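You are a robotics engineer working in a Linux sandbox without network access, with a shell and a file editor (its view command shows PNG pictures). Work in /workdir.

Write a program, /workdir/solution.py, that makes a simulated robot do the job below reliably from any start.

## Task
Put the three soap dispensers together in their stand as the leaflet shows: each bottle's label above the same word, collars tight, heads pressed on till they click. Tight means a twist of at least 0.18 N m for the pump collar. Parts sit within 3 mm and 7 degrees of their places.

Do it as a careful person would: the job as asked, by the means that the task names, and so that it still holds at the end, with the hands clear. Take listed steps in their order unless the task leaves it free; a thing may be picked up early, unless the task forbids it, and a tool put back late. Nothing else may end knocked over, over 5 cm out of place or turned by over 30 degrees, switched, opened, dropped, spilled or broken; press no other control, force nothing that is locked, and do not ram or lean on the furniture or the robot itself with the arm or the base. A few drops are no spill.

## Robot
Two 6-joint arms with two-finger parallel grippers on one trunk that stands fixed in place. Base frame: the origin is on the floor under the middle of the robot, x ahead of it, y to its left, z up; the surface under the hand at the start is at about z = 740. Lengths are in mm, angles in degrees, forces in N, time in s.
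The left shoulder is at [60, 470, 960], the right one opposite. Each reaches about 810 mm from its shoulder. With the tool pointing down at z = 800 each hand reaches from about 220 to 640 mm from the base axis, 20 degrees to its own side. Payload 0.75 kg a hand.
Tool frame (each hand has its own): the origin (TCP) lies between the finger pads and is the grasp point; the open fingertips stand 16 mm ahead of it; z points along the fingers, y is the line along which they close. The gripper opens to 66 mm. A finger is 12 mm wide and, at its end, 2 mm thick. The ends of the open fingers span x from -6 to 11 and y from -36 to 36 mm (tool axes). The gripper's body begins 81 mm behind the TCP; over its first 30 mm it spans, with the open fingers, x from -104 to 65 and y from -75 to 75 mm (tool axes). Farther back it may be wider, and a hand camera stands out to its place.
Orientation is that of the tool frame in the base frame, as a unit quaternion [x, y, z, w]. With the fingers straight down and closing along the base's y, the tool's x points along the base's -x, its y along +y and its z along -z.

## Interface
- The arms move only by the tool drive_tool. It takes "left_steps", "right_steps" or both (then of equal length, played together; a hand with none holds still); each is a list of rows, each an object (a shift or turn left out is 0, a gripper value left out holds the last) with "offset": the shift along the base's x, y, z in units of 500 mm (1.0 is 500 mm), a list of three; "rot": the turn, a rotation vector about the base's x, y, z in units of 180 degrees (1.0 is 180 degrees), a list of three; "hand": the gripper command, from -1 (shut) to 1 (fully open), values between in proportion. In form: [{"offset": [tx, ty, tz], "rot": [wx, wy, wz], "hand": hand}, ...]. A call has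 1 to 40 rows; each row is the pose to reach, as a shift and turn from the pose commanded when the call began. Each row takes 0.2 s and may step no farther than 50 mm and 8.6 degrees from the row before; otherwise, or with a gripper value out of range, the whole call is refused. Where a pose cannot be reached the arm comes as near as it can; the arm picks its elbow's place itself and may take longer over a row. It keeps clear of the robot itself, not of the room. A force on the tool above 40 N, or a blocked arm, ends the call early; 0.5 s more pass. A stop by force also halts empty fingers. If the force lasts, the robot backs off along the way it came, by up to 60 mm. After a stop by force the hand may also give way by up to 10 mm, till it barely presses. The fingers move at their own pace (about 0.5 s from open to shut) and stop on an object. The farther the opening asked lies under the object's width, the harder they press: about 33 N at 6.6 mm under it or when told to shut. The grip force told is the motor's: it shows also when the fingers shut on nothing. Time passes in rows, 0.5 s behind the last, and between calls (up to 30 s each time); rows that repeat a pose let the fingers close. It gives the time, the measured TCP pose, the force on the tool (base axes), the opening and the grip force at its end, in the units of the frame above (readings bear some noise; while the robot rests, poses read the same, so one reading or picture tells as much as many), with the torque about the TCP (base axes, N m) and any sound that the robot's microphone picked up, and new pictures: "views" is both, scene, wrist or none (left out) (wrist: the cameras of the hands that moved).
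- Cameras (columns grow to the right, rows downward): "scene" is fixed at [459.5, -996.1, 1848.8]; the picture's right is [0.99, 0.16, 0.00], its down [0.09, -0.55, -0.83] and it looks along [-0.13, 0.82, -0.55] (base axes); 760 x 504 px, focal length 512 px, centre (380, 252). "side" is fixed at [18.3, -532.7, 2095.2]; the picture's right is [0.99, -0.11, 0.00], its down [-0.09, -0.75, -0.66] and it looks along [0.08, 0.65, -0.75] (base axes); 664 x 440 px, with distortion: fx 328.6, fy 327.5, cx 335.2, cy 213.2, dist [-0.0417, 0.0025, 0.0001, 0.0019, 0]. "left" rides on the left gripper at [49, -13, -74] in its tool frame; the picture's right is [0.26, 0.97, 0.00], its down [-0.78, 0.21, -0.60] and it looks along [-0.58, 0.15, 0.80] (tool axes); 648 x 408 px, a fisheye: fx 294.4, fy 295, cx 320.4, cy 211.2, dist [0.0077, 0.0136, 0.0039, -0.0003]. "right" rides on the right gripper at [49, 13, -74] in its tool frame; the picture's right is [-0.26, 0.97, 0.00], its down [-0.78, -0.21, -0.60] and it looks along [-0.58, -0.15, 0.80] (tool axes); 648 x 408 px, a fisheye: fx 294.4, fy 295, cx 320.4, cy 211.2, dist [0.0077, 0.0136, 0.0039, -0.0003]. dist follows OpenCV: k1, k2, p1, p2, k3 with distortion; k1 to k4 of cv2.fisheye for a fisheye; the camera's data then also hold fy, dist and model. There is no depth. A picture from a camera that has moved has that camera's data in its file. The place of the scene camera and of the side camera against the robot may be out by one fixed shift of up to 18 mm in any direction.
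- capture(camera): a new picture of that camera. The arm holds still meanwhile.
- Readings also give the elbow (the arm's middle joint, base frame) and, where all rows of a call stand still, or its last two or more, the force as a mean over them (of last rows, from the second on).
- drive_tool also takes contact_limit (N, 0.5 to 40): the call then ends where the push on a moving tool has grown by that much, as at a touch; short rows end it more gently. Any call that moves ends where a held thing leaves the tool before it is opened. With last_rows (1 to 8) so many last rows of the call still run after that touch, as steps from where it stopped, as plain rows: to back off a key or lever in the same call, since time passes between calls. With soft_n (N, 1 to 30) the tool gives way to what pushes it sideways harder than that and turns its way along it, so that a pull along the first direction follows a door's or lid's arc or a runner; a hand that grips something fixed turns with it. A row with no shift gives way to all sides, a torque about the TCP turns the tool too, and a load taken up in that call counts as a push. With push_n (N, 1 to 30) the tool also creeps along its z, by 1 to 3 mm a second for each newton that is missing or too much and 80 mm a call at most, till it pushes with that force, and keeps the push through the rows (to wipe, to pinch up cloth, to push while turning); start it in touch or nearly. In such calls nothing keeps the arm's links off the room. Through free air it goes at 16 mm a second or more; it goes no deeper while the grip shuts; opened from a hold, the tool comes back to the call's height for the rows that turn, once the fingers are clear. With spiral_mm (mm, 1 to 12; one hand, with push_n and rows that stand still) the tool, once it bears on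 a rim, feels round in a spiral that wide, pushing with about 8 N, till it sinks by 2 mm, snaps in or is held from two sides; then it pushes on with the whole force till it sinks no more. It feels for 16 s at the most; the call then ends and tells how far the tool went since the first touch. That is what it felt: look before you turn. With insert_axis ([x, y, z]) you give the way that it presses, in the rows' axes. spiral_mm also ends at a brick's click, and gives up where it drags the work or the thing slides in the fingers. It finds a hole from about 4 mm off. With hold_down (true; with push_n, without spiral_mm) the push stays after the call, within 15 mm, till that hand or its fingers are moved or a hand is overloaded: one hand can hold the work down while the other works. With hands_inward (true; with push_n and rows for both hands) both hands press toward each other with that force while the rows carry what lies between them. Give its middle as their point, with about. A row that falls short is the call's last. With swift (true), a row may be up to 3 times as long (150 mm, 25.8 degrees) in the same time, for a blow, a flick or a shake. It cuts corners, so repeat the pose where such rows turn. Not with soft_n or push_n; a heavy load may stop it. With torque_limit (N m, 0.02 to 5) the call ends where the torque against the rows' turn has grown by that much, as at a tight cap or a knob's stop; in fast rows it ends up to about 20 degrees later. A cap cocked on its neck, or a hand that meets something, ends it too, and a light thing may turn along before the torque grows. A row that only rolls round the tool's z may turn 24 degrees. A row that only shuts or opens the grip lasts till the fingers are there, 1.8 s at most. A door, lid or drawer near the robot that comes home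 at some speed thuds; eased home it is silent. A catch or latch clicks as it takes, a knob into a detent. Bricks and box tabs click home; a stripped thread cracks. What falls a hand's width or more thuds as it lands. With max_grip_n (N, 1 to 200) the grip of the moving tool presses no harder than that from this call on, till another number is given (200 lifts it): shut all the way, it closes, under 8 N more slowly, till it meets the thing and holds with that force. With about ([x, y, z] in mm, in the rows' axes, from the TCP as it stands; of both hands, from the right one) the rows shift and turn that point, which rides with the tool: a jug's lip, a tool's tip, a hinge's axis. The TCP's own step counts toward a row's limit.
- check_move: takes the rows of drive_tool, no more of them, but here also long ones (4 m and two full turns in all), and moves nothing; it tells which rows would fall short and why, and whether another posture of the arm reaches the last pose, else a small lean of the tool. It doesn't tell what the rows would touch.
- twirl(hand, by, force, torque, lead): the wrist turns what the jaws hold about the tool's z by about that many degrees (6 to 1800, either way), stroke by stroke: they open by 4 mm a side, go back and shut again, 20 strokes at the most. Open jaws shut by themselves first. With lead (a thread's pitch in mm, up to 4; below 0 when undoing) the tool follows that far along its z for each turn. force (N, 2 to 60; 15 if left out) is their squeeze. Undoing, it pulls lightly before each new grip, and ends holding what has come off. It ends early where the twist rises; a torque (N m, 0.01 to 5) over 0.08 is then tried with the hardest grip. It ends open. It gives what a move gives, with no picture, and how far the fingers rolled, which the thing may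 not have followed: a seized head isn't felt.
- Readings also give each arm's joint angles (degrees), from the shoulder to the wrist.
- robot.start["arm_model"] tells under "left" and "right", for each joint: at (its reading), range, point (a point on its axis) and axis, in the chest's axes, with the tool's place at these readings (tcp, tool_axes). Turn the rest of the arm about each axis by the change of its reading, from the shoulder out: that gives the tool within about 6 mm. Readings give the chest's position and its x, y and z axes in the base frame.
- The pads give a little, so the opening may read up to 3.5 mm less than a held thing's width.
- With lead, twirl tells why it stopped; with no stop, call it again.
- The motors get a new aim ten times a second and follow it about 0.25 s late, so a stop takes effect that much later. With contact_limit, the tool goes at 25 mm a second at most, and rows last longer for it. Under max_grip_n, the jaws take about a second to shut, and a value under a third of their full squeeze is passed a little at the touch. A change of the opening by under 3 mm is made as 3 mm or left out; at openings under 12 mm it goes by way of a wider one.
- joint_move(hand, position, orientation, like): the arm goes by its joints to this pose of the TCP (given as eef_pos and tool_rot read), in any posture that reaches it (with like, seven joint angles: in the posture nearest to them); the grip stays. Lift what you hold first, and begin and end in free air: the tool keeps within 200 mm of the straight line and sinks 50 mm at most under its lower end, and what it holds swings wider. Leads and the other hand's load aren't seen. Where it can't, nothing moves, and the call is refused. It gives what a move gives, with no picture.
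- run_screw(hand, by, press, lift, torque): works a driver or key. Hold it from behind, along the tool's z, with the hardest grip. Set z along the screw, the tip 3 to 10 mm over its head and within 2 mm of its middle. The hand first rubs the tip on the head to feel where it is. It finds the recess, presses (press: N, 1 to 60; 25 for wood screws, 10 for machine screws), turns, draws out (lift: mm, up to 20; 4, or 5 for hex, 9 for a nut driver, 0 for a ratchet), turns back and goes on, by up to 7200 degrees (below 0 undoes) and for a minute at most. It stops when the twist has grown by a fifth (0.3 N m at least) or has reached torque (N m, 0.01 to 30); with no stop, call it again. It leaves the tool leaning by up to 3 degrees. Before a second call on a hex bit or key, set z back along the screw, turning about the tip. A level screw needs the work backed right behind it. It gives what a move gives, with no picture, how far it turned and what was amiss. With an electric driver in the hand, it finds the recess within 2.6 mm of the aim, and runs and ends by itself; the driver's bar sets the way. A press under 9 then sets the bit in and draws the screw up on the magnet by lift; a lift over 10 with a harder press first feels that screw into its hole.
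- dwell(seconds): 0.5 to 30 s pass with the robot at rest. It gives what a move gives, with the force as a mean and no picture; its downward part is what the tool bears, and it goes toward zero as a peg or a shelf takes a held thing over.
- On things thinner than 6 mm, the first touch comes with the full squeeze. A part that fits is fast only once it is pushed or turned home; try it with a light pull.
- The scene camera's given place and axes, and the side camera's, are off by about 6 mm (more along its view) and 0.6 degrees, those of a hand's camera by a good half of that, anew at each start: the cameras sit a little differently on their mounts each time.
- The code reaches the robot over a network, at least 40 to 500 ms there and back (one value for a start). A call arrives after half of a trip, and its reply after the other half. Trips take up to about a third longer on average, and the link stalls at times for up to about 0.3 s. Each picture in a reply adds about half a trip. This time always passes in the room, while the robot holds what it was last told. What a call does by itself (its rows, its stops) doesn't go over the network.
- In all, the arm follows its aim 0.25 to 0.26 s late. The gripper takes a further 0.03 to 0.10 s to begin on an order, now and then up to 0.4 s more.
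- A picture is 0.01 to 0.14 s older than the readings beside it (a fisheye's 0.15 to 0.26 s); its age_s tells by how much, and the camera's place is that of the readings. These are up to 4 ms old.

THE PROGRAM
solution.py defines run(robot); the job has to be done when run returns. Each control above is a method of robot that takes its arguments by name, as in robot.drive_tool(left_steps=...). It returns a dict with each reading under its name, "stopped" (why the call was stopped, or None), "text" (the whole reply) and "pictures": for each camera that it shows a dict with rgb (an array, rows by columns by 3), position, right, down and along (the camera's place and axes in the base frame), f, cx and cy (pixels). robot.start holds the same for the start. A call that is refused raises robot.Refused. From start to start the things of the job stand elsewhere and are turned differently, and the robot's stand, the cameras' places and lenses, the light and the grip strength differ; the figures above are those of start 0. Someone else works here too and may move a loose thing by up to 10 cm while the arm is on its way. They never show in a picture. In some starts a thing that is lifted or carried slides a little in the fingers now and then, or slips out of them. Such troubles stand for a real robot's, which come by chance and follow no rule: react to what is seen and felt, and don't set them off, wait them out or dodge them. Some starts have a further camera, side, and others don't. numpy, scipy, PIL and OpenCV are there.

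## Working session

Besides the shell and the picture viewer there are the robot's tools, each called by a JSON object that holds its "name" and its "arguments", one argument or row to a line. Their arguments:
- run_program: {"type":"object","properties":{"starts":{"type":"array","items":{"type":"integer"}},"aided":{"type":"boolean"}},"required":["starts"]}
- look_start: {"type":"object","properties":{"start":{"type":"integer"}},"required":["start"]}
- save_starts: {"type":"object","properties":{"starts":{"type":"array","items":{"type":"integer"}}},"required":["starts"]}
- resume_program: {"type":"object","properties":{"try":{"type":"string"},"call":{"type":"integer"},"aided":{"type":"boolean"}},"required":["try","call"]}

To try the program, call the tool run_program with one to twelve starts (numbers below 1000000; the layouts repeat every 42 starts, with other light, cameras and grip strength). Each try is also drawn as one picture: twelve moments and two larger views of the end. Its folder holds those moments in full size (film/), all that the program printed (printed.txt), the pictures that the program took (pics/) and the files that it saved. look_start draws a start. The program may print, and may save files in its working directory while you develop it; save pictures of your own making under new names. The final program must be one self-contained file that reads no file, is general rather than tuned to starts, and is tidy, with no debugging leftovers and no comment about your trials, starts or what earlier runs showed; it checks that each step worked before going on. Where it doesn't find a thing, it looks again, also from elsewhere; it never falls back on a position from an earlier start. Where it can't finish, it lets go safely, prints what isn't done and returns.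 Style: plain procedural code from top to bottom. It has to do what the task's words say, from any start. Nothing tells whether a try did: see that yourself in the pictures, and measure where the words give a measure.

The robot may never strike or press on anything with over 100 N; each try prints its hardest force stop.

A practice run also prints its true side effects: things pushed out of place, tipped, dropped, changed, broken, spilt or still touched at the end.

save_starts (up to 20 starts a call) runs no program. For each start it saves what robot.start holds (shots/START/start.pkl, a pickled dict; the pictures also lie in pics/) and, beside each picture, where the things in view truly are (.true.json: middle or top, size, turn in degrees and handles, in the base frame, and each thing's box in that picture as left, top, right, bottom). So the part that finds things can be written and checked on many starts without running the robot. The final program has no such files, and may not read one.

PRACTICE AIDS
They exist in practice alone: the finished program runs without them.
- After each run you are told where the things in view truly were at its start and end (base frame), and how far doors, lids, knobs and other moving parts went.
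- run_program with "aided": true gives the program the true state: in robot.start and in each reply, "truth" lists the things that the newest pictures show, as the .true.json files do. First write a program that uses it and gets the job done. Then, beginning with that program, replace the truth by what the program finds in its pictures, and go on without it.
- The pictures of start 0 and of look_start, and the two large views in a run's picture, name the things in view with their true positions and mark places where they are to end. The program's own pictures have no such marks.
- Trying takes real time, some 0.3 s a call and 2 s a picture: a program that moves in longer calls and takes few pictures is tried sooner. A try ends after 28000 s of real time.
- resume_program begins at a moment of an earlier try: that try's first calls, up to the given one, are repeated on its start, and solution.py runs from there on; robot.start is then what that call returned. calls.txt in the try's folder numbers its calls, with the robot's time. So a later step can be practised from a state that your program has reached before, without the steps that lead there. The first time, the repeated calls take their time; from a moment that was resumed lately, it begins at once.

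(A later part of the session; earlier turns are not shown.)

{"name": "run_program", "arguments": {
  "starts": [44,48,49,50,52,53,57,64,66,72],
  "aided": true
}}

```text
start 44: the program ran to its end; ended at 169 s after 73 calls; force stops 2, the hardest at 40 N; side effects: none; picture: runs/009_start44/film.png
truly, at the start (base frame, mm): dispenser stand middle [520.0, 138.0, 769.0], turned -91.0 degrees; blue dispenser bottle middle [566.0, 468.0, 805.0], turned -104.0 degrees; neck seal middle [498.0, 576.0, 756.0], turned 84.0 degrees; soap pump middle [556.0, -97.0, 816.0], turned -91.0 degrees; pump spring middle [432.0, 222.0, 760.0], turned -102.0 degrees; green dispenser bottle middle [476.0, 319.0, 805.0], turned 75.0 degrees; neck seal middle [621.0, 358.0, 756.0], turned 74.0 degrees; soap pump middle [555.0, -152.0, 816.0], turned -91.0 degrees; pump spring middle [391.0, -229.0, 760.0], turned -165.0 degrees; orange dispenser bottle middle [365.0, 310.0, 805.0], turned 166.0 degrees; neck seal middle [379.0, 211.0, 756.0], turned -163.0 degrees; soap pump middle [554.0, -207.0, 816.0], turned -91.0 degrees; pump spring middle [292.0, 312.0, 760.0], turned -169.0 degrees; pump collar middle [380.0, 457.0, 761.0], turned 70.0 degrees; pump head middle [627.0, -231.0, 762.0], turned -178.0 degrees; pump collar middle [298.0, -4.0, 761.0], turned 175.0 degrees
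truly, at the end (base frame, mm): dispenser stand middle [422.0, 59.0, 769.0], turned -83.0 degrees; blue dispenser bottle middle [566.0, 468.0, 805.0], turned -104.0 degrees; neck seal middle [498.0, 576.0, 756.0], turned 84.0 degrees; soap pump middle [556.0, -98.0, 816.0], turned -91.0 degrees; pump spring middle [383.0, 213.0, 760.0], turned -129.0 degrees; green dispenser bottle middle [483.0, 316.0, 805.0], turned 77.0 degrees; neck seal middle [621.0, 358.0, 756.0], turned 74.0 degrees; soap pump middle [555.0, -153.0, 816.0], turned -91.0 degrees; pump spring middle [391.0, -229.0, 760.0], turned -165.0 degrees; orange dispenser bottle middle [365.0, 310.0, 805.0], turned 166.0 degrees; neck seal middle [363.0, 209.0, 756.0], turned -161.0 degrees; soap pump middle [554.0, -208.0, 816.0], turned -91.0 degrees; pump spring middle [292.0, 312.0, 760.0], turned -169.0 degrees; pump collar middle [380.0, 457.0, 761.0], turned 70.0 degrees; pump head middle [627.0, -231.0, 762.0], turned -178.0 degrees; pump collar middle [298.0, -4.0, 761.0], turned 175.0 degrees
kind 1
[-1.74  0.54 -0.64] 2 [-0.23 -0.49 -0.54]
[-0.44 -0.51  0.38] 0 [-0.44 -0.51  0.38]
[-1.63 -0.17  0.31] 1 [-0.01  0.33 -0.83]
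[-1.1   0.65 -1.25] 2 [-0.07 -0.07 -0.67]
[0.85 0.08 1.88] 5 [ 0.75 -1.94  1.18]
[-0.02 -0.66  0.91] 0 [-0.02 -0.66  0.91]
[-0.01  2.28 -0.67] 3 [ 0.22 -0.48 -0.49]
[-0.01  0.48  0.99] 0 [-0.01  0.48  0.99]
[0.15 1.25 1.31] 3 [-0.25 -0.12 -0.52]
0 [ 9.65 -6.78 18.09] [-5.6, 3.5, 4.2] [0.16, 0.2, -0.05] [ 0.02  0.16  0.05 -0.16 -0.18  0.24] None
1 [12.95 -8.65 17.71] [-4.1, 2.5, 9.2] [0.56, -0.19, 0.19] [ 0.04  0.36 -0.23 -0.19 -0.81  0.99] None
2 [14.39 -9.18 17.65] [-6.9, 3.4, 12.6] [0.66, -0.25, 0.25] [ 0.04  0.33 -0.16 -0.27 -1.33  1.16] None
3 [15.98 -9.82 17.51] [-6.4, 2.6, 17.1] [0.87, -0.45, 0.31] [ 0.02  0.4  -0.25 -0.29 -1.67  1.38] None
4 [ 17.49 -10.2   17.17] [-9.7, 3.7, 20.5] [1.02, -0.68, 0.39] [ 0.03  0.49 -0.32 -0.46 -2.    1.63] None
5 [ 18.68 -10.88  17.43] [-9.6, 4.9, 22.7] [1.17, -0.69, 0.45] [-0.01  0.44 -0.28 -0.33 -2.39  1.6 ] None
6 [ 20.09 -11.46  17.3 ] [-10.5, 3.9, 26.2] [1.22, -0.8, 0.41] [ 0.03  0.5  -0.36 -0.51 -2.7   1.89] None
7 [ 21.42 -12.03  16.74] [-12.4, 5.5, 29.8] [1.4, -0.91, 0.51] [-0.01  0.52 -0.23 -0.44 -3.36  1.91] None
8 [ 22.89 -12.53  16.72] [-14.8, 6.8, 33.4] [1.59, -1.1, 0.58] [-0.    0.63 -0.42 -0.57 -3.49  2.26] None
9 [ 25.06 -13.35  17.16] [0.5, -0.6, 1.2] [0.33, -0.34, 0.05] [ 0.01  0.6  -0.46 -0.73 -4.    2.61] stopped in row 2 (left hand): the force on the tool passed its limit at 40 N (the readings are from after the stop); the commanded pose is now the measured one
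grip 38.3 29.0
lift [-12.76   8.97  13.64] 38.3 [21.1, -13.7, -30.1] [{'name': 'dispenser stand', 'centre': [508.0, 141.0, 780.0], 'size': [270.0, 80.0, 34.0], 'yaw': -91.0, 'tilt': 5, 'foot_top_z': [753.0, 808.0]}]
to (np.float64(23.381674791245565), array([-130., -100.,    0.]))

start 48: the program ran to its end; ended at 189 s after 84 calls; force stops 2, the hardest at 40 N; side effects: none; picture: runs/009_start48/film.png
truly, at the start (base frame, mm): dispenser stand middle [477.0, -34.0, 769.0], turned -92.0 degrees; blue dispenser bottle middle [561.0, 265.0, 805.0], turned -22.0 degrees; neck seal middle [475.0, 267.0, 756.0], turned 76.0 degrees; soap pump middle [509.0, -270.0, 816.0], turned -92.0 degrees; pump spring middle [275.0, -151.0, 760.0], turned 96.0 degrees; green dispenser bottle middle [381.0, 384.0, 805.0], turned 105.0 degrees; neck seal middle [315.0, 311.0, 756.0], turned 92.0 degrees; soap pump middle [507.0, -325.0, 816.0], turned -92.0 degrees; pump spring middle [381.0, 121.0, 760.0], turned -134.0 degrees; orange dispenser bottle middle [299.0, 42.0, 805.0], turned -108.0 degrees; neck seal middle [569.0, 70.0, 756.0], turned 162.0 degrees; soap pump middle [505.0, -380.0, 816.0], turned -92.0 degrees; pump spring middle [353.0, -58.0, 760.0], turned 61.0 degrees; pump collar middle [330.0, -108.0, 761.0], turned 52.0 degrees; pump head middle [257.0, -303.0, 762.0], turned -15.0 degrees; pump collar middle [553.0, -82.0, 761.0], turned -142.0 degrees
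truly, at the end (base frame, mm): dispenser stand middle [434.0, -66.0, 769.0], turned -95.0 degrees; blue dispenser bottle middle [562.0, 264.0, 805.0], turned -22.0 degrees; neck seal middle [476.0, 266.0, 756.0], turned 76.0 degrees; soap pump middle [509.0, -270.0, 816.0], turned -92.0 degrees; pump spring middle [275.0, -151.0, 760.0], turned 96.0 degrees; green dispenser bottle middle [381.0, 384.0, 805.0], turned 105.0 degrees; neck seal middle [315.0, 311.0, 756.0], turned 92.0 degrees; soap pump middle [507.0, -325.0, 816.0], turned -92.0 degrees; pump spring middle [381.0, 121.0, 760.0], turned -134.0 degrees; orange dispenser bottle middle [299.0, 41.0, 805.0], turned -108.0 degrees; neck seal middle [569.0, 70.0, 756.0], turned 162.0 degrees; soap pump middle [505.0, -380.0, 816.0], turned -92.0 degrees; pump spring middle [353.0, -58.0, 760.0], turned 61.0 degrees; pump collar middle [330.0, -108.0, 761.0], turned 52.0 degrees; pump head middle [257.0, -303.0, 762.0], turned -15.0 degrees; pump collar middle [553.0, -82.0, 761.0], turned -142.0 degrees
kind 1
[-0.74  1.59 -2.81] 1 [-0.04 -0.21 -0.08]
[1.11 1.06 0.3 ] 4 [-0.55  0.01 -1.1 ]
[-0.34  0.47  0.47] 0 [-0.34  0.47  0.47]
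[-0.96  1.42  0.59] 5 [-0.79  0.1   0.06]
[ 0.38 -0.04  1.6 ] 3 [-0.05 -0.04 -0.98]
[ 1.26 -1.08  1.08] 3 [ 0.58 -0.13  0.41]
[-1.98  2.13 -2.94] 1 [ 0.6   0.25 -0.22]
[ 0.36 -1.14  2.23] 1 [-0.34 -0.44 -0.18]
[ 0.2  -0.95  0.33] 5 [-0.2   0.62  0.02]
0 [ 9.8  -6.27 18.02] [-4.0, 3.7, 3.6] [0.25, 0.26, -0.05] [-0.01  0.25  0.05 -0.   -0.3  -0.01] None
1 [10.1  -6.56 14.61] [-3.3, 3.3, 3.4] [0.21, 0.21, -0.07] [-0.    0.74 -0.01 -0.01 -0.73  0.  ] None
2 [10.49 -7.   12.19] [-2.8, 2.7, 3.7] [0.22, 0.24, -0.08] [-0.04  1.1  -0.07  0.14 -1.08 -0.14] None
3 [11.26 -7.73  9.63] [-2.4, 1.4, 4.7] [0.24, 0.2, -0.01] [-0.02  1.44 -0.07  0.12 -1.69  0.01] None
4 [10.92 -7.83  5.64] [-2.1, 1.7, 3.2] [0.25, 0.22, -0.05] [-0.01  1.99 -0.07  0.2  -2.13 -0.03] None
5 [11.06 -7.91  3.31] [-2.2, 1.2, 4.0] [0.23, 0.24, -0.02] [ 0.02  2.27  0.    0.11 -2.58  0.06] None
6 [11.12 -7.91  0.42] [-2.5, 2.6, 5.4] [0.2, 0.22, -0.02] [-0.02  2.71 -0.09  0.19 -2.82 -0.03] None
7 [11.37 -8.1   0.3 ] [0.1, 0.7, 11.1] [0.33, 0.39, -0.01] [ 0.01  2.71 -0.07  0.11 -2.95  0.06] None
8 [11.47 -8.1   0.2 ] [-4.6, 4.8, 17.0] [0.35, 0.53, -0.01] [ 0.    2.74 -0.09  0.11 -2.95  0.05] None
9 [11.59 -8.14  0.06] [-6.1, 5.4, 24.5] [0.43, 0.67, -0.08] [-0.03  2.69  0.03  0.18 -3.19 -0.03] None
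10 [11.69 -8.24 -0.04] [-8.7, 7.3, 30.1] [0.56, 0.82, -0.02] [-0.02  2.72 -0.01  0.18 -3.18 -0.03] None
11 [12.28 -7.75  0.37] [-2.5, 1.5, 0.3] [0.1, 0.02, -0.08] [-0.13  2.69 -0.05  0.19 -3.1  -0.25] stopped in row 2 (left hand): the force on the tool passed its limit at 40 N (the readings are from after the stop); the commanded pose is now the measured one
grip 38.2 33.3
lift [ -9.78 -12.22  17.84] 38.2 [15.6, 13.2, -23.5] [{'name': 'dispenser stand', 'centre': [470.0, -45.0, 783.0], 'size': [270.0, 80.0, 34.0], 'yaw': -93.0, 'tilt': 4, 'foot_top_z': [755.0, 810.0]}]
to (np.float64(13.370409909437141), array([-60., -30.,   0.]))

start 49: the program ran to its end; ended at 167 s after 72 calls; force stops 2, the hardest at 43 N; side effects: none; picture: runs/009_start49/film.png
truly, at the start (base frame, mm): dispenser stand middle [512.0, 159.0, 769.0], turned -91.0 degrees; blue dispenser bottle middle [333.0, 337.0, 805.0], turned 145.0 degrees; neck seal middle [583.0, 260.0, 756.0], turned 80.0 degrees; soap pump middle [547.0, -77.0, 816.0], turned -91.0 degrees; pump spring middle [620.0, 189.0, 760.0], turned -78.0 degrees; green dispenser bottle middle [543.0, 588.0, 805.0], turned 149.0 degrees; neck seal middle [296.0, 422.0, 756.0], turned -43.0 degrees; soap pump middle [546.0, -132.0, 816.0], turned -91.0 degrees; pump spring middle [443.0, 111.0, 760.0], turned 165.0 degrees; orange dispenser bottle middle [375.0, 505.0, 805.0], turned 52.0 degrees; neck seal middle [630.0, 483.0, 756.0], turned 68.0 degrees; soap pump middle [545.0, -187.0, 816.0], turned -91.0 degrees; pump spring middle [292.0, -53.0, 760.0], turned -115.0 degrees; pump collar middle [539.0, 386.0, 761.0], turned 62.0 degrees; pump head middle [363.0, -261.0, 762.0], turned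 -82.0 degrees; pump collar middle [433.0, 350.0, 761.0], turned -140.0 degrees
truly, at the end (base frame, mm): dispenser stand middle [384.0, 149.0, 769.0], turned -93.0 degrees; blue dispenser bottle middle [333.0, 337.0, 805.0], turned 145.0 degrees; neck seal middle [583.0, 260.0, 756.0], turned 80.0 degrees; soap pump middle [547.0, -77.0, 816.0], turned -91.0 degrees; pump spring middle [620.0, 189.0, 760.0], turned -78.0 degrees; green dispenser bottle middle [543.0, 588.0, 805.0], turned 149.0 degrees; neck seal middle [296.0, 422.0, 756.0], turned -43.0 degrees; soap pump middle [546.0, -132.0, 816.0], turned -91.0 degrees; pump spring middle [333.0, 95.0, 760.0], turned 159.0 degrees; orange dispenser bottle middle [375.0, 505.0, 805.0], turned 52.0 degrees; neck seal middle [630.0, 483.0, 756.0], turned 68.0 degrees; soap pump middle [545.0, -187.0, 816.0], turned -91.0 degrees; pump spring middle [292.0, -53.0, 760.0], turned -115.0 degrees; pump collar middle [539.0, 386.0, 761.0], turned 62.0 degrees; pump head middle [363.0, -261.0, 762.0], turned -82.0 degrees; pump collar middle [433.0, 350.0, 761.0], turned -140.0 degrees
kind 1
[-1.33  0.12 -1.26] 1 [-0.42 -0.09  0.36]
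[0.44 0.22 0.68] 0 [0.44 0.22 0.68]
[0.24 0.28 1.11] 0 [0.24 0.28 1.11]
[-1.8   2.04 -0.63] 5 [-0.05  0.26 -0.53]
[-1.54  0.42  0.31] 2 [ 0.22  0.34 -0.68]
[-0.47  0.12  0.76] 0 [-0.47  0.12  0.76]
[-0.67  1.31 -1.31] 1 [-0.01  0.01 -0.  ]
[-1.49  0.05 -0.03] 1 [-0.24  0.13 -0.69]
[-0.77  0.93  0.53] 1 [ 0.61 -0.14  0.38]
0 [11.69 -7.92 19.02] [-2.2, 1.4, 3.6] [0.08, 0.25, 0.06] [ 0.02  0.18  0.03 -0.02 -0.58  0.03] None
1 [12.11 -8.15 16.  ] [-2.4, 1.3, 4.3] [0.1, 0.26, 0.07] [ 0.04  0.61  0.06 -0.07 -1.15  0.08] None
2 [12.5  -8.08 12.69] [-3.7, 1.9, 3.0] [0.07, 0.25, 0.04] [-0.    1.12  0.03 -0.06 -1.62  0.03] None
3 [12.93 -8.71  9.86] [-0.5, 0.8, 4.1] [0.12, 0.24, 0.04] [ 0.07  1.55 -0.   -0.12 -2.13  0.13] None
4 [12.78 -8.63  6.87] [-0.5, 1.6, 3.4] [0.06, 0.2, 0.03] [ 0.04  2.01 -0.03 -0.04 -2.45  0.05] None
5 [12.9  -8.41  3.86] [-1.4, 2.0, 3.5] [0.06, 0.25, 0.01] [ 0.06  2.46 -0.04 -0.21 -2.85  0.19] None
6 [12.46 -8.23  1.06] [-3.0, 2.8, 6.2] [0.04, 0.2, 0.03] [ 0.05  2.86 -0.   -0.13 -3.17  0.11] None
7 [12.69 -8.33  0.95] [-4.7, 2.7, 12.9] [0.15, 0.42, 0.03] [ 0.06  2.85  0.03 -0.2  -3.32  0.18] None
8 [12.89 -8.34  0.85] [-5.3, 3.9, 21.8] [0.26, 0.63, 0.04] [ 0.05  2.89 -0.01 -0.2  -3.31  0.16] None
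9 [13.02 -8.35  0.74] [-9.0, 6.4, 28.9] [0.31, 0.71, 0.01] [ 0.06  2.87  0.06 -0.26 -3.47  0.23] None
10 [13.32 -8.45  0.84] [-11.8, 7.9, 37.3] [0.4, 0.83, 0.0] [ 0.05  2.89 -0.01 -0.26 -3.42  0.22] None
11 [13.73 -8.69  1.42] [2.0, -1.7, 0.3] [0.12, 0.19, 0.0] [ 0.01  2.8   0.   -0.15 -3.49 -0.04] stopped in row 1 (left hand): the force on the tool passed its limit at 43 N (the readings are from after the stop); the commanded pose is now the measured one
grip 38.4 23.1
lift [-10.77   8.12  23.15] 39.0 [11.5, -9.2, -22.9] [{'name': 'dispenser stand', 'centre': [504.0, 168.0, 786.0], 'size': [270.0, 80.0, 34.0], 'yaw': -91.0, 'tilt': 4, 'foot_top_z': [760.0, 812.0]}]
to (np.float64(37.21942490470023), array([-160.,  -30.,    0.]))

start 50: the program ran to its end; ended at 193 s after 94 calls; force stops 2, the hardest at 40 N; side effects: none; picture: runs/009_start50/film.png
truly, at the start (base frame, mm): dispenser stand middle [595.0, 260.0, 769.0], turned 97.0 degrees; blue dispenser bottle middle [352.0, 490.0, 805.0], turned -64.0 degrees; neck seal middle [498.0, 616.0, 756.0], turned -75.0 degrees; soap pump middle [548.0, -58.0, 816.0], turned -90.0 degrees; pump spring middle [382.0, 82.0, 760.0], turned -113.0 degrees; green dispenser bottle middle [530.0, 517.0, 805.0], turned -31.0 degrees; neck seal middle [631.0, 543.0, 750.0], turned -33.0 degrees; soap pump middle [548.0, -113.0, 816.0], turned -90.0 degrees; pump spring middle [587.0, 80.0, 760.0], turned -105.0 degrees; orange dispenser bottle middle [428.0, 495.0, 805.0], turned 13.0 degrees; neck seal middle [426.0, 295.0, 756.0], turned 179.0 degrees; soap pump middle [548.0, -168.0, 816.0], turned -90.0 degrees; pump spring middle [480.0, -177.0, 760.0], turned 161.0 degrees; pump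 collar middle [542.0, 448.0, 761.0], turned 107.0 degrees; pump head middle [433.0, -4.0, 762.0], turned 27.0 degrees; pump collar middle [393.0, 601.0, 761.0], turned 17.0 degrees
truly, at the end (base frame, mm): dispenser stand middle [545.0, 257.0, 769.0], turned 100.0 degrees; blue dispenser bottle middle [352.0, 490.0, 805.0], turned -64.0 degrees; soap pump middle [548.0, -58.0, 816.0], turned -90.0 degrees; pump spring middle [382.0, 82.0, 760.0], turned -113.0 degrees; green dispenser bottle middle [530.0, 517.0, 805.0], turned -31.0 degrees; soap pump middle [548.0, -113.0, 816.0], turned -90.0 degrees; pump spring middle [587.0, 80.0, 760.0], turned -105.0 degrees; orange dispenser bottle middle [428.0, 495.0, 805.0], turned 13.0 degrees; neck seal middle [426.0, 295.0, 756.0], turned 179.0 degrees; soap pump middle [548.0, -168.0, 816.0], turned -90.0 degrees; pump spring middle [480.0, -178.0, 760.0], turned 161.0 degrees; pump collar middle [542.0, 448.0, 761.0], turned 107.0 degrees; pump head middle [433.0, -4.0, 762.0], turned 27.0 degrees; pump collar middle [393.0, 601.0, 761.0], turned 17.0 degrees; pump head middle [432.0, 72.0, 762.0], turned -32.0 degrees; pump collar middle [312.0, 168.0, 761.0], turned 85.0 degrees
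kind 1
[-1.86  2.04 -1.  ] 1 [ 0.26  0.59 -0.75]
[ 0.72 -0.4   1.69] 5 [ 0.12 -0.83 -0.47]
[-0.84  0.97 -0.51] 5 [ 0.37 -1.07  0.53]
[-1.81  1.99 -1.93] 5 [ 0.64  0.68 -0.46]
[ 0.73 -0.15  1.  ] 5 [ 0.91  0.15 -0.26]
[-1.11 -0.14 -0.21] 5 [ 0.74 -0.45  0.17]
[-1.84  2.02 -1.64] 1 [ 0.3   0.02 -0.59]
[ 0.03 -0.24  0.14] 0 [ 0.03 -0.24  0.14]
[-0.73  0.13  0.09] 5 [ 0.99 -0.62  0.35]
0 [10.47 -7.47 18.89] [-4.9, 4.1, 3.8] [0.24, 0.2, -0.07] [ 0.05  0.2   0.   -0.07 -0.04  0.1 ] None
1 [11.51 -8.1  16.66] [-2.9, 2.4, 4.2] [0.16, 0.1, -0.08] [ 0.01  0.57 -0.13 -0.01 -0.44  0.16] None
2 [10.74 -7.8  13.03] [-4.2, 2.9, 3.4] [0.21, 0.19, -0.03] [-0.02  1.03 -0.06  0.15 -0.77 -0.11] None
3 [10.8  -7.6  10.17] [-4.8, 3.1, 4.0] [0.2, 0.15, -0.03] [-0.07  1.44 -0.1   0.24 -1.04 -0.34] None
4 [10.92 -7.68  7.18] [-4.4, 2.8, 4.4] [0.23, 0.16, -0.02] [-0.07  1.85 -0.11  0.23 -1.44 -0.33] None
5 [11.38 -8.04  4.36] [-4.1, 2.5, 3.7] [0.18, 0.16, -0.03] [-0.03  2.24 -0.14  0.13 -1.9  -0.1 ] None
6 [11.86 -8.34  2.01] [-2.2, 2.3, 4.7] [0.19, 0.16, -0.06] [-0.03  2.5  -0.02  0.1  -2.53 -0.07] None
7 [11.7  -8.11 -1.02] [-2.2, 2.0, 6.9] [0.14, 0.12, -0.04] [-0.05  2.99 -0.19  0.12 -2.61 -0.1 ] None
8 [11.94 -8.19 -1.14] [-5.0, 3.1, 12.7] [0.26, 0.25, -0.01] [-0.03  2.99 -0.15  0.03 -2.74 -0.01] None
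9 [12.14 -8.19 -1.24] [-8.2, 6.8, 19.6] [0.29, 0.32, -0.02] [-0.05  3.03 -0.2   0.03 -2.73 -0.03] None
10 [12.24 -8.19 -1.34] [-10.7, 8.4, 26.0] [0.38, 0.41, 0.02] [-0.05  3.05 -0.22  0.03 -2.74 -0.04] None
11 [12.36 -8.13 -1.28] [-12.8, 10.4, 31.2] [0.46, 0.54, 0.0] [-0.09  2.97 -0.08  0.09 -2.95 -0.12] None
12 [12.15 -9.58 -0.61] [0.3, -1.2, 1.6] [-0.05, 0.0, 0.05] [ 0.12  2.93 -0.17 -0.01 -2.91  0.16] stopped in row 2 (left hand): the force on the tool passed its limit at 40 N (the readings are from after the stop); the commanded pose is now the measured one
grip 38.4 32.8
lift [-13.84   6.21  17.76] 38.4 [17.5, -5.6, -26.1] [{'name': 'dispenser stand', 'centre': [584.0, 258.0, 784.0], 'size': [270.0, 80.0, 34.0], 'yaw': 97.0, 'tilt': 4, 'foot_top_z': [758.0, 810.0]}]
to (np.float64(30.488745070143906), array([-70., -10.,   0.]))

start 52: the program ran to its end; ended at 169 s after 76 calls; force stops 2, the hardest at 40 N; side effects: none; picture: runs/009_start52/film.png
truly, at the start (base frame, mm): dispenser stand middle [511.0, 99.0, 769.0], turned 0.0 degrees; blue dispenser bottle middle [331.0, 509.0, 805.0], turned -2.0 degrees; neck seal middle [387.0, 297.0, 756.0], turned -149.0 degrees; soap pump middle [568.0, -47.0, 816.0], turned -89.0 degrees; pump spring middle [636.0, 276.0, 760.0], turned -54.0 degrees; green dispenser bottle middle [573.0, 495.0, 805.0], turned 59.0 degrees; neck seal middle [373.0, 452.0, 756.0], turned 46.0 degrees; soap pump middle [569.0, -102.0, 816.0], turned -89.0 degrees; pump spring middle [355.0, -210.0, 760.0], turned -164.0 degrees; orange dispenser bottle middle [571.0, 590.0, 805.0], turned 24.0 degrees; neck seal middle [469.0, 620.0, 756.0], turned 94.0 degrees; soap pump middle [569.0, -157.0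, 816.0], turned -89.0 degrees; pump spring middle [595.0, 197.0, 760.0], turned 107.0 degrees; pump collar middle [321.0, 445.0, 761.0], turned -16.0 degrees; pump head middle [606.0, -252.0, 762.0], turned 71.0 degrees; pump collar middle [317.0, 64.0, 761.0], turned 74.0 degrees
truly, at the end (base frame, mm): dispenser stand middle [329.0, 183.0, 767.0], turned -2.0 degrees; blue dispenser bottle middle [331.0, 509.0, 805.0], turned -2.0 degrees; neck seal middle [387.0, 297.0, 756.0], turned -149.0 degrees; soap pump middle [568.0, -47.0, 816.0], turned -89.0 degrees; pump spring middle [636.0, 276.0, 760.0], turned -54.0 degrees; green dispenser bottle middle [573.0, 495.0, 805.0], turned 59.0 degrees; neck seal middle [373.0, 452.0, 756.0], turned 46.0 degrees; soap pump middle [569.0, -102.0, 816.0], turned -89.0 degrees; pump spring middle [355.0, -210.0, 760.0], turned -164.0 degrees; orange dispenser bottle middle [571.0, 590.0, 805.0], turned 24.0 degrees; neck seal middle [469.0, 620.0, 756.0], turned 94.0 degrees; soap pump middle [569.0, -157.0, 816.0], turned -89.0 degrees; pump spring middle [595.0, 197.0, 760.0], turned 107.0 degrees; pump collar middle [321.0, 445.0, 761.0], turned -16.0 degrees; pump head middle [606.0, -252.0, 762.0], turned 71.0 degrees; pump collar middle [317.0, 64.0, 761.0], turned 74.0 degrees
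kind 1
[-3.55  0.82 -1.9 ] 2 [ 0.16  0.52 -0.28]
[ 1.34 -2.64  2.51] 4 [ 0.36 -0.13 -0.71]
[ 0.95 -0.24 -0.29] 1 [-0.35  0.3  -0.49]
[-2.11  1.54 -1.11] 2 [ 0.32  0.18 -0.65]
[ 0.56 -1.29  1.43] 4 [ 0.02  0.69 -0.42]
[0.68 0.38 0.33] 1 [0.49 0.42 0.14]
[-2.    1.32 -1.95] 1 [-0.19  0.64 -0.94]
[ 1.1  -1.48  2.91] 1 [-0.08 -0.38  0.31]
[0.48 0.69 0.98] 1 [-0.08  0.58 -0.85]
0 [10.04 -6.81 16.24] [2.2, 0.0, 3.8] [0.14, 0.21, -0.07] [ 0.04  0.36 -0.03 -0.   -0.34  0.04] None
1 [ 9.41 -6.82 12.77] [0.8, -0.2, 3.2] [0.13, 0.24, -0.05] [ 0.06  0.73  0.07  0.02 -0.69  0.04] None
2 [ 9.22 -6.93  9.07] [0.7, -0.5, 3.4] [0.14, 0.2, -0.02] [ 0.08  1.12  0.16  0.02 -1.18  0.07] None
3 [ 9.22 -6.93  6.46] [1.2, 0.1, 4.3] [0.15, 0.23, -0.07] [ 0.08  1.42  0.19  0.02 -1.5   0.07] None
4 [ 9.03 -6.93  3.76] [0.4, 0.3, 4.9] [0.14, 0.21, -0.03] [ 0.08  1.71  0.27  0.02 -1.86  0.08] None
5 [ 9.56 -7.29  1.42] [1.7, -0.6, 6.6] [0.12, 0.26, 0.0] [ 0.06  2.    0.25  0.14 -2.27 -0.03] None
6 [ 9.65 -7.19  1.22] [1.5, -0.3, 10.4] [0.12, 0.43, 0.03] [ 0.04  2.03  0.23  0.14 -2.28 -0.04] None
7 [ 9.73 -7.16  1.11] [-2.9, 1.2, 15.7] [0.26, 0.41, 0.03] [-0.02  2.04  0.24  0.3  -2.32 -0.2 ] None
8 [ 9.85 -7.22  0.98] [-6.4, 2.1, 19.7] [0.31, 0.58, 0.02] [-0.06  2.    0.35  0.42 -2.53 -0.33] None
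9 [ 9.85 -7.12  0.57] [-8.9, 3.6, 24.7] [0.34, 0.74, -0.04] [-0.07  2.04  0.37  0.43 -2.58 -0.46] None
10 [ 9.95 -7.02  0.37] [-12.2, 4.4, 29.9] [0.42, 0.87, -0.01] [-0.09  2.07  0.35  0.43 -2.6  -0.47] None
11 [10.08 -7.02  0.24] [-15.3, 6.1, 34.1] [0.45, 1.0, 0.0] [-0.08  2.04  0.44  0.4  -2.77 -0.45] None
12 [10.28 -7.12  1.75] [-4.8, 1.3, 1.4] [-0.03, -0.03, 0.02] [-0.08  1.9   0.36  0.4  -2.55 -0.45] stopped in row 2 (left hand): the force on the tool passed its limit at 40 N (the readings are from after the stop); the commanded pose is now the measured one
grip 38.2 32.9
lift [-12.88  11.18  17.49] 38.2 [12.3, -11.6, -25.5] [{'name': 'dispenser stand', 'centre': [507.0, 109.0, 781.0], 'size': [270.0, 80.0, 34.0], 'yaw': -1.0, 'tilt': 5, 'foot_top_z': [752.0, 810.0]}]
to (np.float64(54.6), array([-200.,   80.,    0.]))

start 53: the program ran to its end; ended at 199 s after 85 calls; force stops 2, the hardest at 40 N; side effects: none; picture: runs/009_start53/film.png
truly, at the start (base frame, mm): dispenser stand middle [445.0, 70.0, 769.0], turned 73.0 degrees; blue dispenser bottle middle [557.0, 452.0, 805.0], turned -69.0 degrees; neck seal middle [372.0, 435.0, 756.0], turned 59.0 degrees; soap pump middle [505.0, -159.0, 816.0], turned -91.0 degrees; pump spring middle [559.0, -13.0, 760.0], turned -45.0 degrees; green dispenser bottle middle [467.0, 512.0, 805.0], turned 55.0 degrees; neck seal middle [267.0, 112.0, 756.0], turned -3.0 degrees; soap pump middle [504.0, -214.0, 816.0], turned -91.0 degrees; pump spring middle [407.0, -328.0, 760.0], turned 101.0 degrees; orange dispenser bottle middle [436.0, 410.0, 805.0], turned 65.0 degrees; neck seal middle [554.0, 163.0, 756.0], turned -45.0 degrees; soap pump middle [502.0, -269.0, 816.0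], turned -91.0 degrees; pump spring middle [273.0, -216.0, 760.0], turned -63.0 degrees; pump collar middle [306.0, 309.0, 761.0], turned -16.0 degrees; pump head middle [299.0, -113.0, 762.0], turned -150.0 degrees; pump collar middle [270.0, -11.0, 761.0], turned -103.0 degrees
truly, at the end (base frame, mm): dispenser stand middle [415.0, 147.0, 769.0], turned 71.0 degrees; blue dispenser bottle middle [557.0, 452.0, 805.0], turned -69.0 degrees; neck seal middle [372.0, 435.0, 756.0], turned 59.0 degrees; soap pump middle [505.0, -159.0, 816.0], turned -91.0 degrees; pump spring middle [559.0, -13.0, 760.0], turned -45.0 degrees; green dispenser bottle middle [467.0, 512.0, 805.0], turned 55.0 degrees; neck seal middle [267.0, 112.0, 756.0], turned -3.0 degrees; soap pump middle [504.0, -214.0, 816.0], turned -91.0 degrees; pump spring middle [407.0, -328.0, 760.0], turned 101.0 degrees; orange dispenser bottle middle [436.0, 410.0, 805.0], turned 65.0 degrees; neck seal middle [554.0, 163.0, 756.0], turned -45.0 degrees; soap pump middle [502.0, -269.0, 816.0], turned -91.0 degrees; pump spring middle [273.0, -216.0, 760.0], turned -63.0 degrees; pump collar middle [306.0, 309.0, 761.0], turned -16.0 degrees; pump head middle [299.0, -113.0, 762.0], turned -150.0 degrees; pump collar middle [270.0, -11.0, 761.0], turned -103.0 degrees
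kind 1
[-1.53  0.81 -2.3 ] 1 [ 0.13  0.08 -0.7 ]
[-1.37  0.2   0.49] 3 [-0.11  0.45  0.19]
[ 2.2  -1.05 -0.79] 2 [-0.29  0.12  0.19]
[-3.89  2.46 -1.9 ] 2 [ 0.46 -0.31  0.39]
[ 2.7  -1.15  2.81] 4 [-0.08  0.58 -0.32]
[-0.07 -0.53  0.8 ] 0 [-0.07 -0.53  0.8 ]
[-3.7   1.08 -2.01] 2 [0.21 0.4  0.38]
[ 0.95 -1.75  3.2 ] 5 [-0.72  0.35  0.28]
[ 1.98 -0.57  0.89] 2 [0.19 0.18 0.1 ]
0 [ 9.73 -6.38 17.3 ] [-9.6, 3.5, 3.1] [-0.02, 0.2, 0.08] [ 0.    0.36 -0.06 -0.08 -0.05  0.05] None
1 [10.71 -6.99 15.6 ] [-3.7, 0.8, 3.2] [0.04, 0.29, 0.04] [-0.    0.58 -0.1  -0.01 -0.48  0.01] None
2 [10.82 -6.68 13.2 ] [-5.2, 1.4, 3.7] [0.04, 0.28, 0.03] [-0.04  0.84 -0.06 -0.01 -0.78 -0.01] None
3 [11.49 -7.06 11.1 ] [-1.3, 0.0, 3.2] [0.04, 0.28, 0.08] [-0.    1.06 -0.01 -0.07 -1.27  0.06] None
4 [11.8  -7.14  8.2 ] [-0.9, 1.1, 4.0] [0.05, 0.28, 0.02] [-0.    1.43 -0.08 -0.08 -1.58  0.07] None
5 [12.38 -7.31  5.7 ] [1.0, -0.3, 4.3] [0.06, 0.29, 0.04] [ 0.01  1.67  0.03 -0.14 -2.15  0.03] None
6 [12.59 -7.4   3.2 ] [2.2, 0.2, 4.2] [0.04, 0.29, 0.04] [ 0.02  1.99 -0.03 -0.15 -2.42  0.04] None
7 [12.61 -7.31  0.71] [2.1, -0.8, 7.5] [0.06, 0.33, 0.08] [-0.04  2.26  0.02 -0.02 -2.76 -0.09] None
8 [12.84 -7.3   0.7 ] [-1.9, 0.0, 12.5] [0.04, 0.41, 0.05] [-0.04  2.23  0.09 -0.05 -2.9  -0.07] None
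9 [13.18 -7.4   0.6 ] [-4.2, 1.9, 15.8] [0.15, 0.43, 0.02] [-0.03  2.23  0.11 -0.08 -3.04 -0.04] None
10 [13.48 -7.3   0.6 ] [-8.1, 3.0, 19.0] [0.12, 0.49, 0.0] [-0.06  2.26  0.04 -0.08 -3.   -0.07] None
11 [14.24 -7.49  0.3 ] [-12.4, 5.4, 25.3] [0.15, 0.58, 0.0] [-0.05  2.29  0.06 -0.14 -3.27 -0.02] None
12 [15.55 -8.31  0.51] [-13.2, 4.9, 30.5] [0.14, 0.61, 0.08] [-0.03  2.29  0.01 -0.08 -3.58 -0.03] None
13 [17.35 -8.69  0.31] [-10.8, 3.3, 32.6] [0.2, 0.67, 0.01] [-0.04  2.4  -0.17 -0.17 -3.85 -0.1 ] None
14 [ 17.41 -10.09   0.91] [-5.3, 2.5, 0.8] [-0.13, -0.17, 0.04] [ 0.13  2.29 -0.09 -0.23 -4.05 -0.03] stopped in row 2 (left hand): the force on the tool passed its limit at 40 N (the readings are from after the stop); the commanded pose is now the measured one
grip 38.2 33.4
lift [-13.73  12.78  13.72] 38.2 [12.2, -11.9, -28.1] [{'name': 'dispenser stand', 'centre': [434.0, 80.0, 780.0], 'size': [270.0, 80.0, 34.0], 'yaw': 73.0, 'tilt': 6, 'foot_top_z': [752.0, 808.0]}]
to (np.float64(63.008775061333615), array([-20., 100.,   0.]))

start 57: the program ran to its end; ended at 356 s after 94 calls; force stops 0; side effects: none; picture: runs/009_start57/film.png
truly, at the start (base frame, mm): dispenser stand middle [612.0, 137.0, 769.0], turned -89.0 degrees; blue dispenser bottle middle [466.0, 616.0, 805.0], turned -121.0 degrees; neck seal middle [494.0, 429.0, 756.0], turned 48.0 degrees; soap pump middle [566.0, -58.0, 816.0], turned -90.0 degrees; pump spring middle [451.0, 92.0, 760.0], turned 180.0 degrees; green dispenser bottle middle [490.0, 318.0, 805.0], turned 6.0 degrees; neck seal middle [574.0, 614.0, 756.0], turned 177.0 degrees; soap pump middle [566.0, -113.0, 816.0], turned -90.0 degrees; pump spring middle [297.0, 224.0, 760.0], turned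 18.0 degrees; orange dispenser bottle middle [351.0, 432.0, 805.0], turned -148.0 degrees; neck seal middle [393.0, 548.0, 756.0], turned -52.0 degrees; soap pump middle [566.0, -168.0, 816.0], turned -90.0 degrees; pump spring middle [348.0, 147.0, 760.0], turned -131.0 degrees; pump collar middle [513.0, 105.0, 761.0], turned 152.0 degrees; pump head middle [319.0, -20.0, 762.0], turned -1.0 degrees; pump collar middle [426.0, -19.0, 761.0], turned 51.0 degrees
truly, at the end (base frame, mm): dispenser stand middle [612.0, 137.0, 769.0], turned -89.0 degrees; blue dispenser bottle middle [466.0, 616.0, 805.0], turned -121.0 degrees; neck seal middle [494.0, 429.0, 756.0], turned 48.0 degrees; soap pump middle [566.0, -58.0, 816.0], turned -90.0 degrees; pump spring middle [451.0, 92.0, 760.0], turned 180.0 degrees; green dispenser bottle middle [490.0, 318.0, 805.0], turned 6.0 degrees; neck seal middle [574.0, 614.0, 756.0], turned 177.0 degrees; soap pump middle [566.0, -113.0, 816.0], turned -90.0 degrees; pump spring middle [297.0, 224.0, 760.0], turned 18.0 degrees; orange dispenser bottle middle [351.0, 432.0, 805.0], turned -148.0 degrees; neck seal middle [393.0, 548.0, 756.0], turned -52.0 degrees; soap pump middle [566.0, -168.0, 816.0], turned -90.0 degrees; pump spring middle [348.0, 147.0, 760.0], turned -131.0 degrees; pump collar middle [513.0, 105.0, 761.0], turned 152.0 degrees; pump head middle [319.0, -20.0, 762.0], turned -1.0 degrees; pump collar middle [426.0, -19.0, 761.0], turned 51.0 degrees
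kind 0

start 64: the program ran to its end; ended at 346 s after 93 calls; force stops 0; side effects: none; picture: runs/009_start64/film.png
truly, at the start (base frame, mm): dispenser stand middle [565.0, 214.0, 769.0], turned -89.0 degrees; blue dispenser bottle middle [672.0, 395.0, 805.0], turned 169.0 degrees; neck seal middle [527.0, 433.0, 756.0], turned -126.0 degrees; soap pump middle [610.0, -20.0, 816.0], turned -89.0 degrees; pump spring middle [335.0, 311.0, 760.0], turned -158.0 degrees; green dispenser bottle middle [461.0, 601.0, 805.0], turned -61.0 degrees; neck seal middle [395.0, 490.0, 756.0], turned -1.0 degrees; soap pump middle [611.0, -75.0, 816.0], turned -89.0 degrees; pump spring middle [456.0, 69.0, 760.0], turned -78.0 degrees; orange dispenser bottle middle [446.0, 272.0, 805.0], turned 97.0 degrees; neck seal middle [542.0, 591.0, 756.0], turned -163.0 degrees; soap pump middle [613.0, -130.0, 816.0], turned -89.0 degrees; pump spring middle [464.0, -63.0, 760.0], turned -170.0 degrees; pump collar middle [569.0, 651.0, 761.0], turned 110.0 degrees; pump head middle [509.0, -34.0, 762.0], turned 5.0 degrees; pump collar middle [380.0, 75.0, 761.0], turned 52.0 degrees
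truly, at the end (base frame, mm): dispenser stand middle [565.0, 214.0, 769.0], turned -89.0 degrees; blue dispenser bottle middle [672.0, 395.0, 805.0], turned 169.0 degrees; neck seal middle [527.0, 433.0, 756.0], turned -126.0 degrees; soap pump middle [610.0, -20.0, 816.0], turned -89.0 degrees; green dispenser bottle middle [461.0, 601.0, 805.0], turned -61.0 degrees; neck seal middle [395.0, 490.0, 756.0], turned -1.0 degrees; soap pump middle [611.0, -75.0, 816.0], turned -89.0 degrees; pump spring middle [456.0, 69.0, 760.0], turned -78.0 degrees; orange dispenser bottle middle [446.0, 272.0, 805.0], turned 97.0 degrees; soap pump middle [613.0, -130.0, 816.0], turned -89.0 degrees; pump spring middle [464.0, -63.0, 760.0], turned -170.0 degrees; pump collar middle [569.0, 651.0, 761.0], turned 110.0 degrees; pump head middle [509.0, -34.0, 762.0], turned 5.0 degrees; pump collar middle [380.0, 75.0, 761.0], turned 52.0 degrees; pump head middle [403.0, 192.0, 762.0], turned 141.0 degrees; pump collar middle [347.0, 444.0, 761.0], turned -169.0 degrees
kind 0

start 66: the program crashed; ended at 85 s after 23 calls; force stops 0; side effects: none; picture: runs/009_start66/film.png
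truly, at the start (base frame, mm): dispenser stand middle [476.0, 330.0, 769.0], turned -84.0 degrees; blue dispenser bottle middle [612.0, 440.0, 805.0], turned -28.0 degrees; neck seal middle [502.0, 568.0, 756.0], turned -58.0 degrees; soap pump middle [543.0, 27.0, 816.0], turned -90.0 degrees; pump spring middle [652.0, 265.0, 748.0], turned 20.0 degrees; green dispenser bottle middle [584.0, 659.0, 805.0], turned 22.0 degrees; neck seal middle [387.0, 412.0, 756.0], turned 21.0 degrees; soap pump middle [543.0, -28.0, 816.0], turned -90.0 degrees; pump spring middle [464.0, 15.0, 760.0], turned -34.0 degrees; orange dispenser bottle middle [318.0, 532.0, 805.0], turned 128.0 degrees; neck seal middle [295.0, 468.0, 756.0], turned 120.0 degrees; soap pump middle [543.0, -83.0, 816.0], turned -90.0 degrees; pump spring middle [617.0, 131.0, 760.0], turned 172.0 degrees; pump collar middle [306.0, 258.0, 761.0], turned 100.0 degrees; pump head middle [376.0, 101.0, 762.0], turned 133.0 degrees; pump collar middle [322.0, 166.0, 761.0], turned 79.0 degrees
truly, at the end (base frame, mm): dispenser stand middle [476.0, 330.0, 769.0], turned -84.0 degrees; blue dispenser bottle middle [612.0, 440.0, 805.0], turned -28.0 degrees; neck seal middle [502.0, 568.0, 756.0], turned -58.0 degrees; soap pump middle [543.0, 27.0, 816.0], turned -90.0 degrees; pump spring middle [652.0, 265.0, 748.0], turned 20.0 degrees; green dispenser bottle middle [584.0, 659.0, 805.0], turned 22.0 degrees; neck seal middle [387.0, 412.0, 756.0], turned 21.0 degrees; soap pump middle [543.0, -28.0, 816.0], turned -90.0 degrees; pump spring middle [464.0, 15.0, 760.0], turned -34.0 degrees; orange dispenser bottle middle [318.0, 532.0, 805.0], turned 128.0 degrees; neck seal middle [295.0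, 468.0, 756.0], turned 120.0 degrees; soap pump middle [543.0, -83.0, 816.0], turned -90.0 degrees; pump spring middle [617.0, 131.0, 760.0], turned 172.0 degrees; pump collar middle [306.0, 258.0, 761.0], turned 100.0 degrees; pump head middle [376.0, 101.0, 762.0], turned 133.0 degrees; pump collar middle [322.0, 166.0, 761.0], turned 79.0 degrees
kind 1
[-1.09  1.46 -1.99] 2 [ 0.23 -0.27  0.77]
[ 0.23 -0.9   2.52] 1 [-0.52  0.36 -1.09]
[-1.34  0.35 -0.23] 2 [-0.21  0.22 -1.06]
Traceback (most recent call last):
  File "solution.py", line 503, in run
    over(h,p+[0,0,90],R); robot.note('aim',p+[0,0,90])
    ~~~~^^^^^^^^^^^^^^^^
  File "solution.py", line 474, in over
    up(h); z=max(p[2],930+(R@(point-TIP))[2]); swing({h:joints_for(h,np.r_[p[:2],z],R,point)},**({} if z>p[2]+2 else kw))
    ~~^^^
  File "solution.py", line 470, in up
    if p[2]<z-3: slide(h,np.r_[p[:2],z],pose(h)[1],speed=35)
                 ~~~~~^^^^^^^^^^^^^^^^^^^^^^^^^^^^^^^^^^^^^^
  File "solution.py", line 227, in slide
    raise Trouble('the %s arm has no straight way there' % hand)
<run_path>.Trouble: the left arm has no straight way there

start 72: the program ran to its end; ended at 176 s after 83 calls; force stops 2, the hardest at 40 N; side effects: none; picture: runs/009_start72/film.png
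truly, at the start (base frame, mm): dispenser stand middle [564.0, 120.0, 769.0], turned -92.0 degrees; blue dispenser bottle middle [616.0, 522.0, 805.0], turned 47.0 degrees; neck seal middle [629.0, 335.0, 756.0], turned 12.0 degrees; soap pump middle [597.0, -116.0, 816.0], turned -92.0 degrees; pump spring middle [480.0, 330.0, 760.0], turned 52.0 degrees; green dispenser bottle middle [374.0, 391.0, 805.0], turned -143.0 degrees; neck seal middle [695.0, 494.0, 750.0], turned 143.0 degrees; soap pump middle [596.0, -171.0, 816.0], turned -92.0 degrees; pump spring middle [337.0, -156.0, 760.0], turned -42.0 degrees; orange dispenser bottle middle [655.0, 196.0, 805.0], turned 73.0 degrees; neck seal middle [481.0, 2.0, 756.0], turned -14.0 degrees; soap pump middle [594.0, -226.0, 816.0], turned -92.0 degrees; pump spring middle [368.0, -88.0, 760.0], turned 68.0 degrees; pump collar middle [535.0, 366.0, 761.0], turned -102.0 degrees; pump head middle [391.0, 145.0, 762.0], turned -124.0 degrees; pump collar middle [503.0, 434.0, 761.0], turned 8.0 degrees
truly, at the end (base frame, mm): dispenser stand middle [531.0, 164.0, 769.0], turned -93.0 degrees; blue dispenser bottle middle [616.0, 523.0, 805.0], turned 47.0 degrees; soap pump middle [597.0, -116.0, 816.0], turned -92.0 degrees; pump spring middle [480.0, 330.0, 760.0], turned 52.0 degrees; green dispenser bottle middle [374.0, 391.0, 805.0], turned -143.0 degrees; soap pump middle [596.0, -171.0, 816.0], turned -92.0 degrees; pump spring middle [337.0, -156.0, 760.0], turned -42.0 degrees; orange dispenser bottle middle [655.0, 196.0, 805.0], turned 73.0 degrees; neck seal middle [481.0, 2.0, 756.0], turned -14.0 degrees; soap pump middle [594.0, -226.0, 816.0], turned -92.0 degrees; pump spring middle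 [368.0, -88.0, 760.0], turned 68.0 degrees; pump collar middle [535.0, 366.0, 761.0], turned -102.0 degrees; pump head middle [391.0, 145.0, 762.0], turned -124.0 degrees; pump collar middle [503.0, 434.0, 761.0], turned 8.0 degrees; pump head middle [396.0, -246.0, 762.0], turned 125.0 degrees; pump collar middle [447.0, 235.0, 761.0], turned 91.0 degrees
kind 1
[ 0.21  1.45 -0.09] 4 [-0.41 -0.49 -0.4 ]
[-1.43  1.67  0.41] 5 [0.82 0.02 0.08]
[ 0.52  0.25 -0.14] 0 [ 0.52  0.25 -0.14]
[-1.85  1.4  -1.68] 1 [ 0.18 -0.62 -1.2 ]
[ 1.96 -0.77  0.47] 2 [0.4  0.05 0.5 ]
[-1.96  1.57  0.59] 3 [-0.34  0.27 -0.23]
[-1.58 -0.38 -1.79] 5 [ 0.11  0.16 -0.09]
[0.04 0.68 1.59] 4 [ 0.57  0.07 -0.22]
[0.49 0.21 0.46] 0 [0.49 0.21 0.46]
0 [11.   -6.89 17.45] [-4.3, 1.8, 3.1] [-0.15, -0.09, 0.07] [-0.    0.42  0.03 -0.07 -0.55  0.04] None
1 [ 9.85 -6.12 14.37] [-4.6, 4.4, 3.6] [0.05, 0.14, 0.06] [-0.05  0.89 -0.02  0.05 -0.51  0.02] None
2 [10.23 -6.51 11.16] [-3.4, 2.6, 3.7] [0.15, 0.3, 0.04] [-0.03  1.4  -0.11  0.05 -0.93  0.04] None
3 [11.21 -6.85  9.54] [-0.6, 0.7, 3.7] [0.11, 0.32, 0.07] [-0.05  1.57 -0.    0.   -1.57 -0.06] None
4 [11.28 -7.24  6.03] [-0.8, 0.9, 3.1] [0.11, 0.24, 0.01] [-0.01  2.1  -0.04  0.01 -2.06 -0.02] None
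5 [11.69 -7.33  3.22] [1.2, -0.8, 3.6] [0.15, 0.31, 0.04] [-0.01  2.49 -0.02 -0.06 -2.58  0.04] None
6 [11.37 -7.32 -0.08] [0.5, 0.4, 3.5] [0.09, 0.35, 0.05] [ 0.02  2.92  0.07 -0.06 -3.1   0.06] None
7 [10.89 -6.87 -2.57] [-2.0, 1.8, 8.8] [0.17, 0.35, 0.1] [ 0.01  3.31  0.   -0.08 -3.17  0.06] None
8 [11.02 -6.87 -2.58] [-2.1, 2.2, 15.5] [0.24, 0.45, 0.06] [ 0.02  3.28  0.07 -0.15 -3.31  0.13] None
9 [11.12 -6.87 -2.68] [-6.0, 4.1, 22.4] [0.27, 0.6, 0.08] [ 0.01  3.3   0.05 -0.15 -3.31  0.12] None
10 [11.25 -6.78 -2.68] [-8.4, 5.3, 29.9] [0.35, 0.67, 0.05] [ 0.02  3.26  0.14 -0.22 -3.46  0.18] None
11 [11.88 -7.91 -2.49] [-8.0, 5.0, 21.9] [0.26, 0.54, 0.04] [ 0.07  3.31 -0.01 -0.13 -3.51 -0.08] stopped in row 2 (left hand): the force on the tool passed its limit at 40 N (the readings are from after the stop); the commanded pose is now the measured one
grip 38.4 24.4
lift [-12.96   7.49  14.82] 38.4 [14.9, -9.4, -24.6] [{'name': 'dispenser stand', 'centre': [550.0, 126.0, 778.0], 'size': [270.0, 80.0, 34.0], 'yaw': -92.0, 'tilt': 4, 'foot_top_z': [751.0, 805.0]}]
to (np.float64(18.046942467572265), array([-20.,  70.,   0.]))
```

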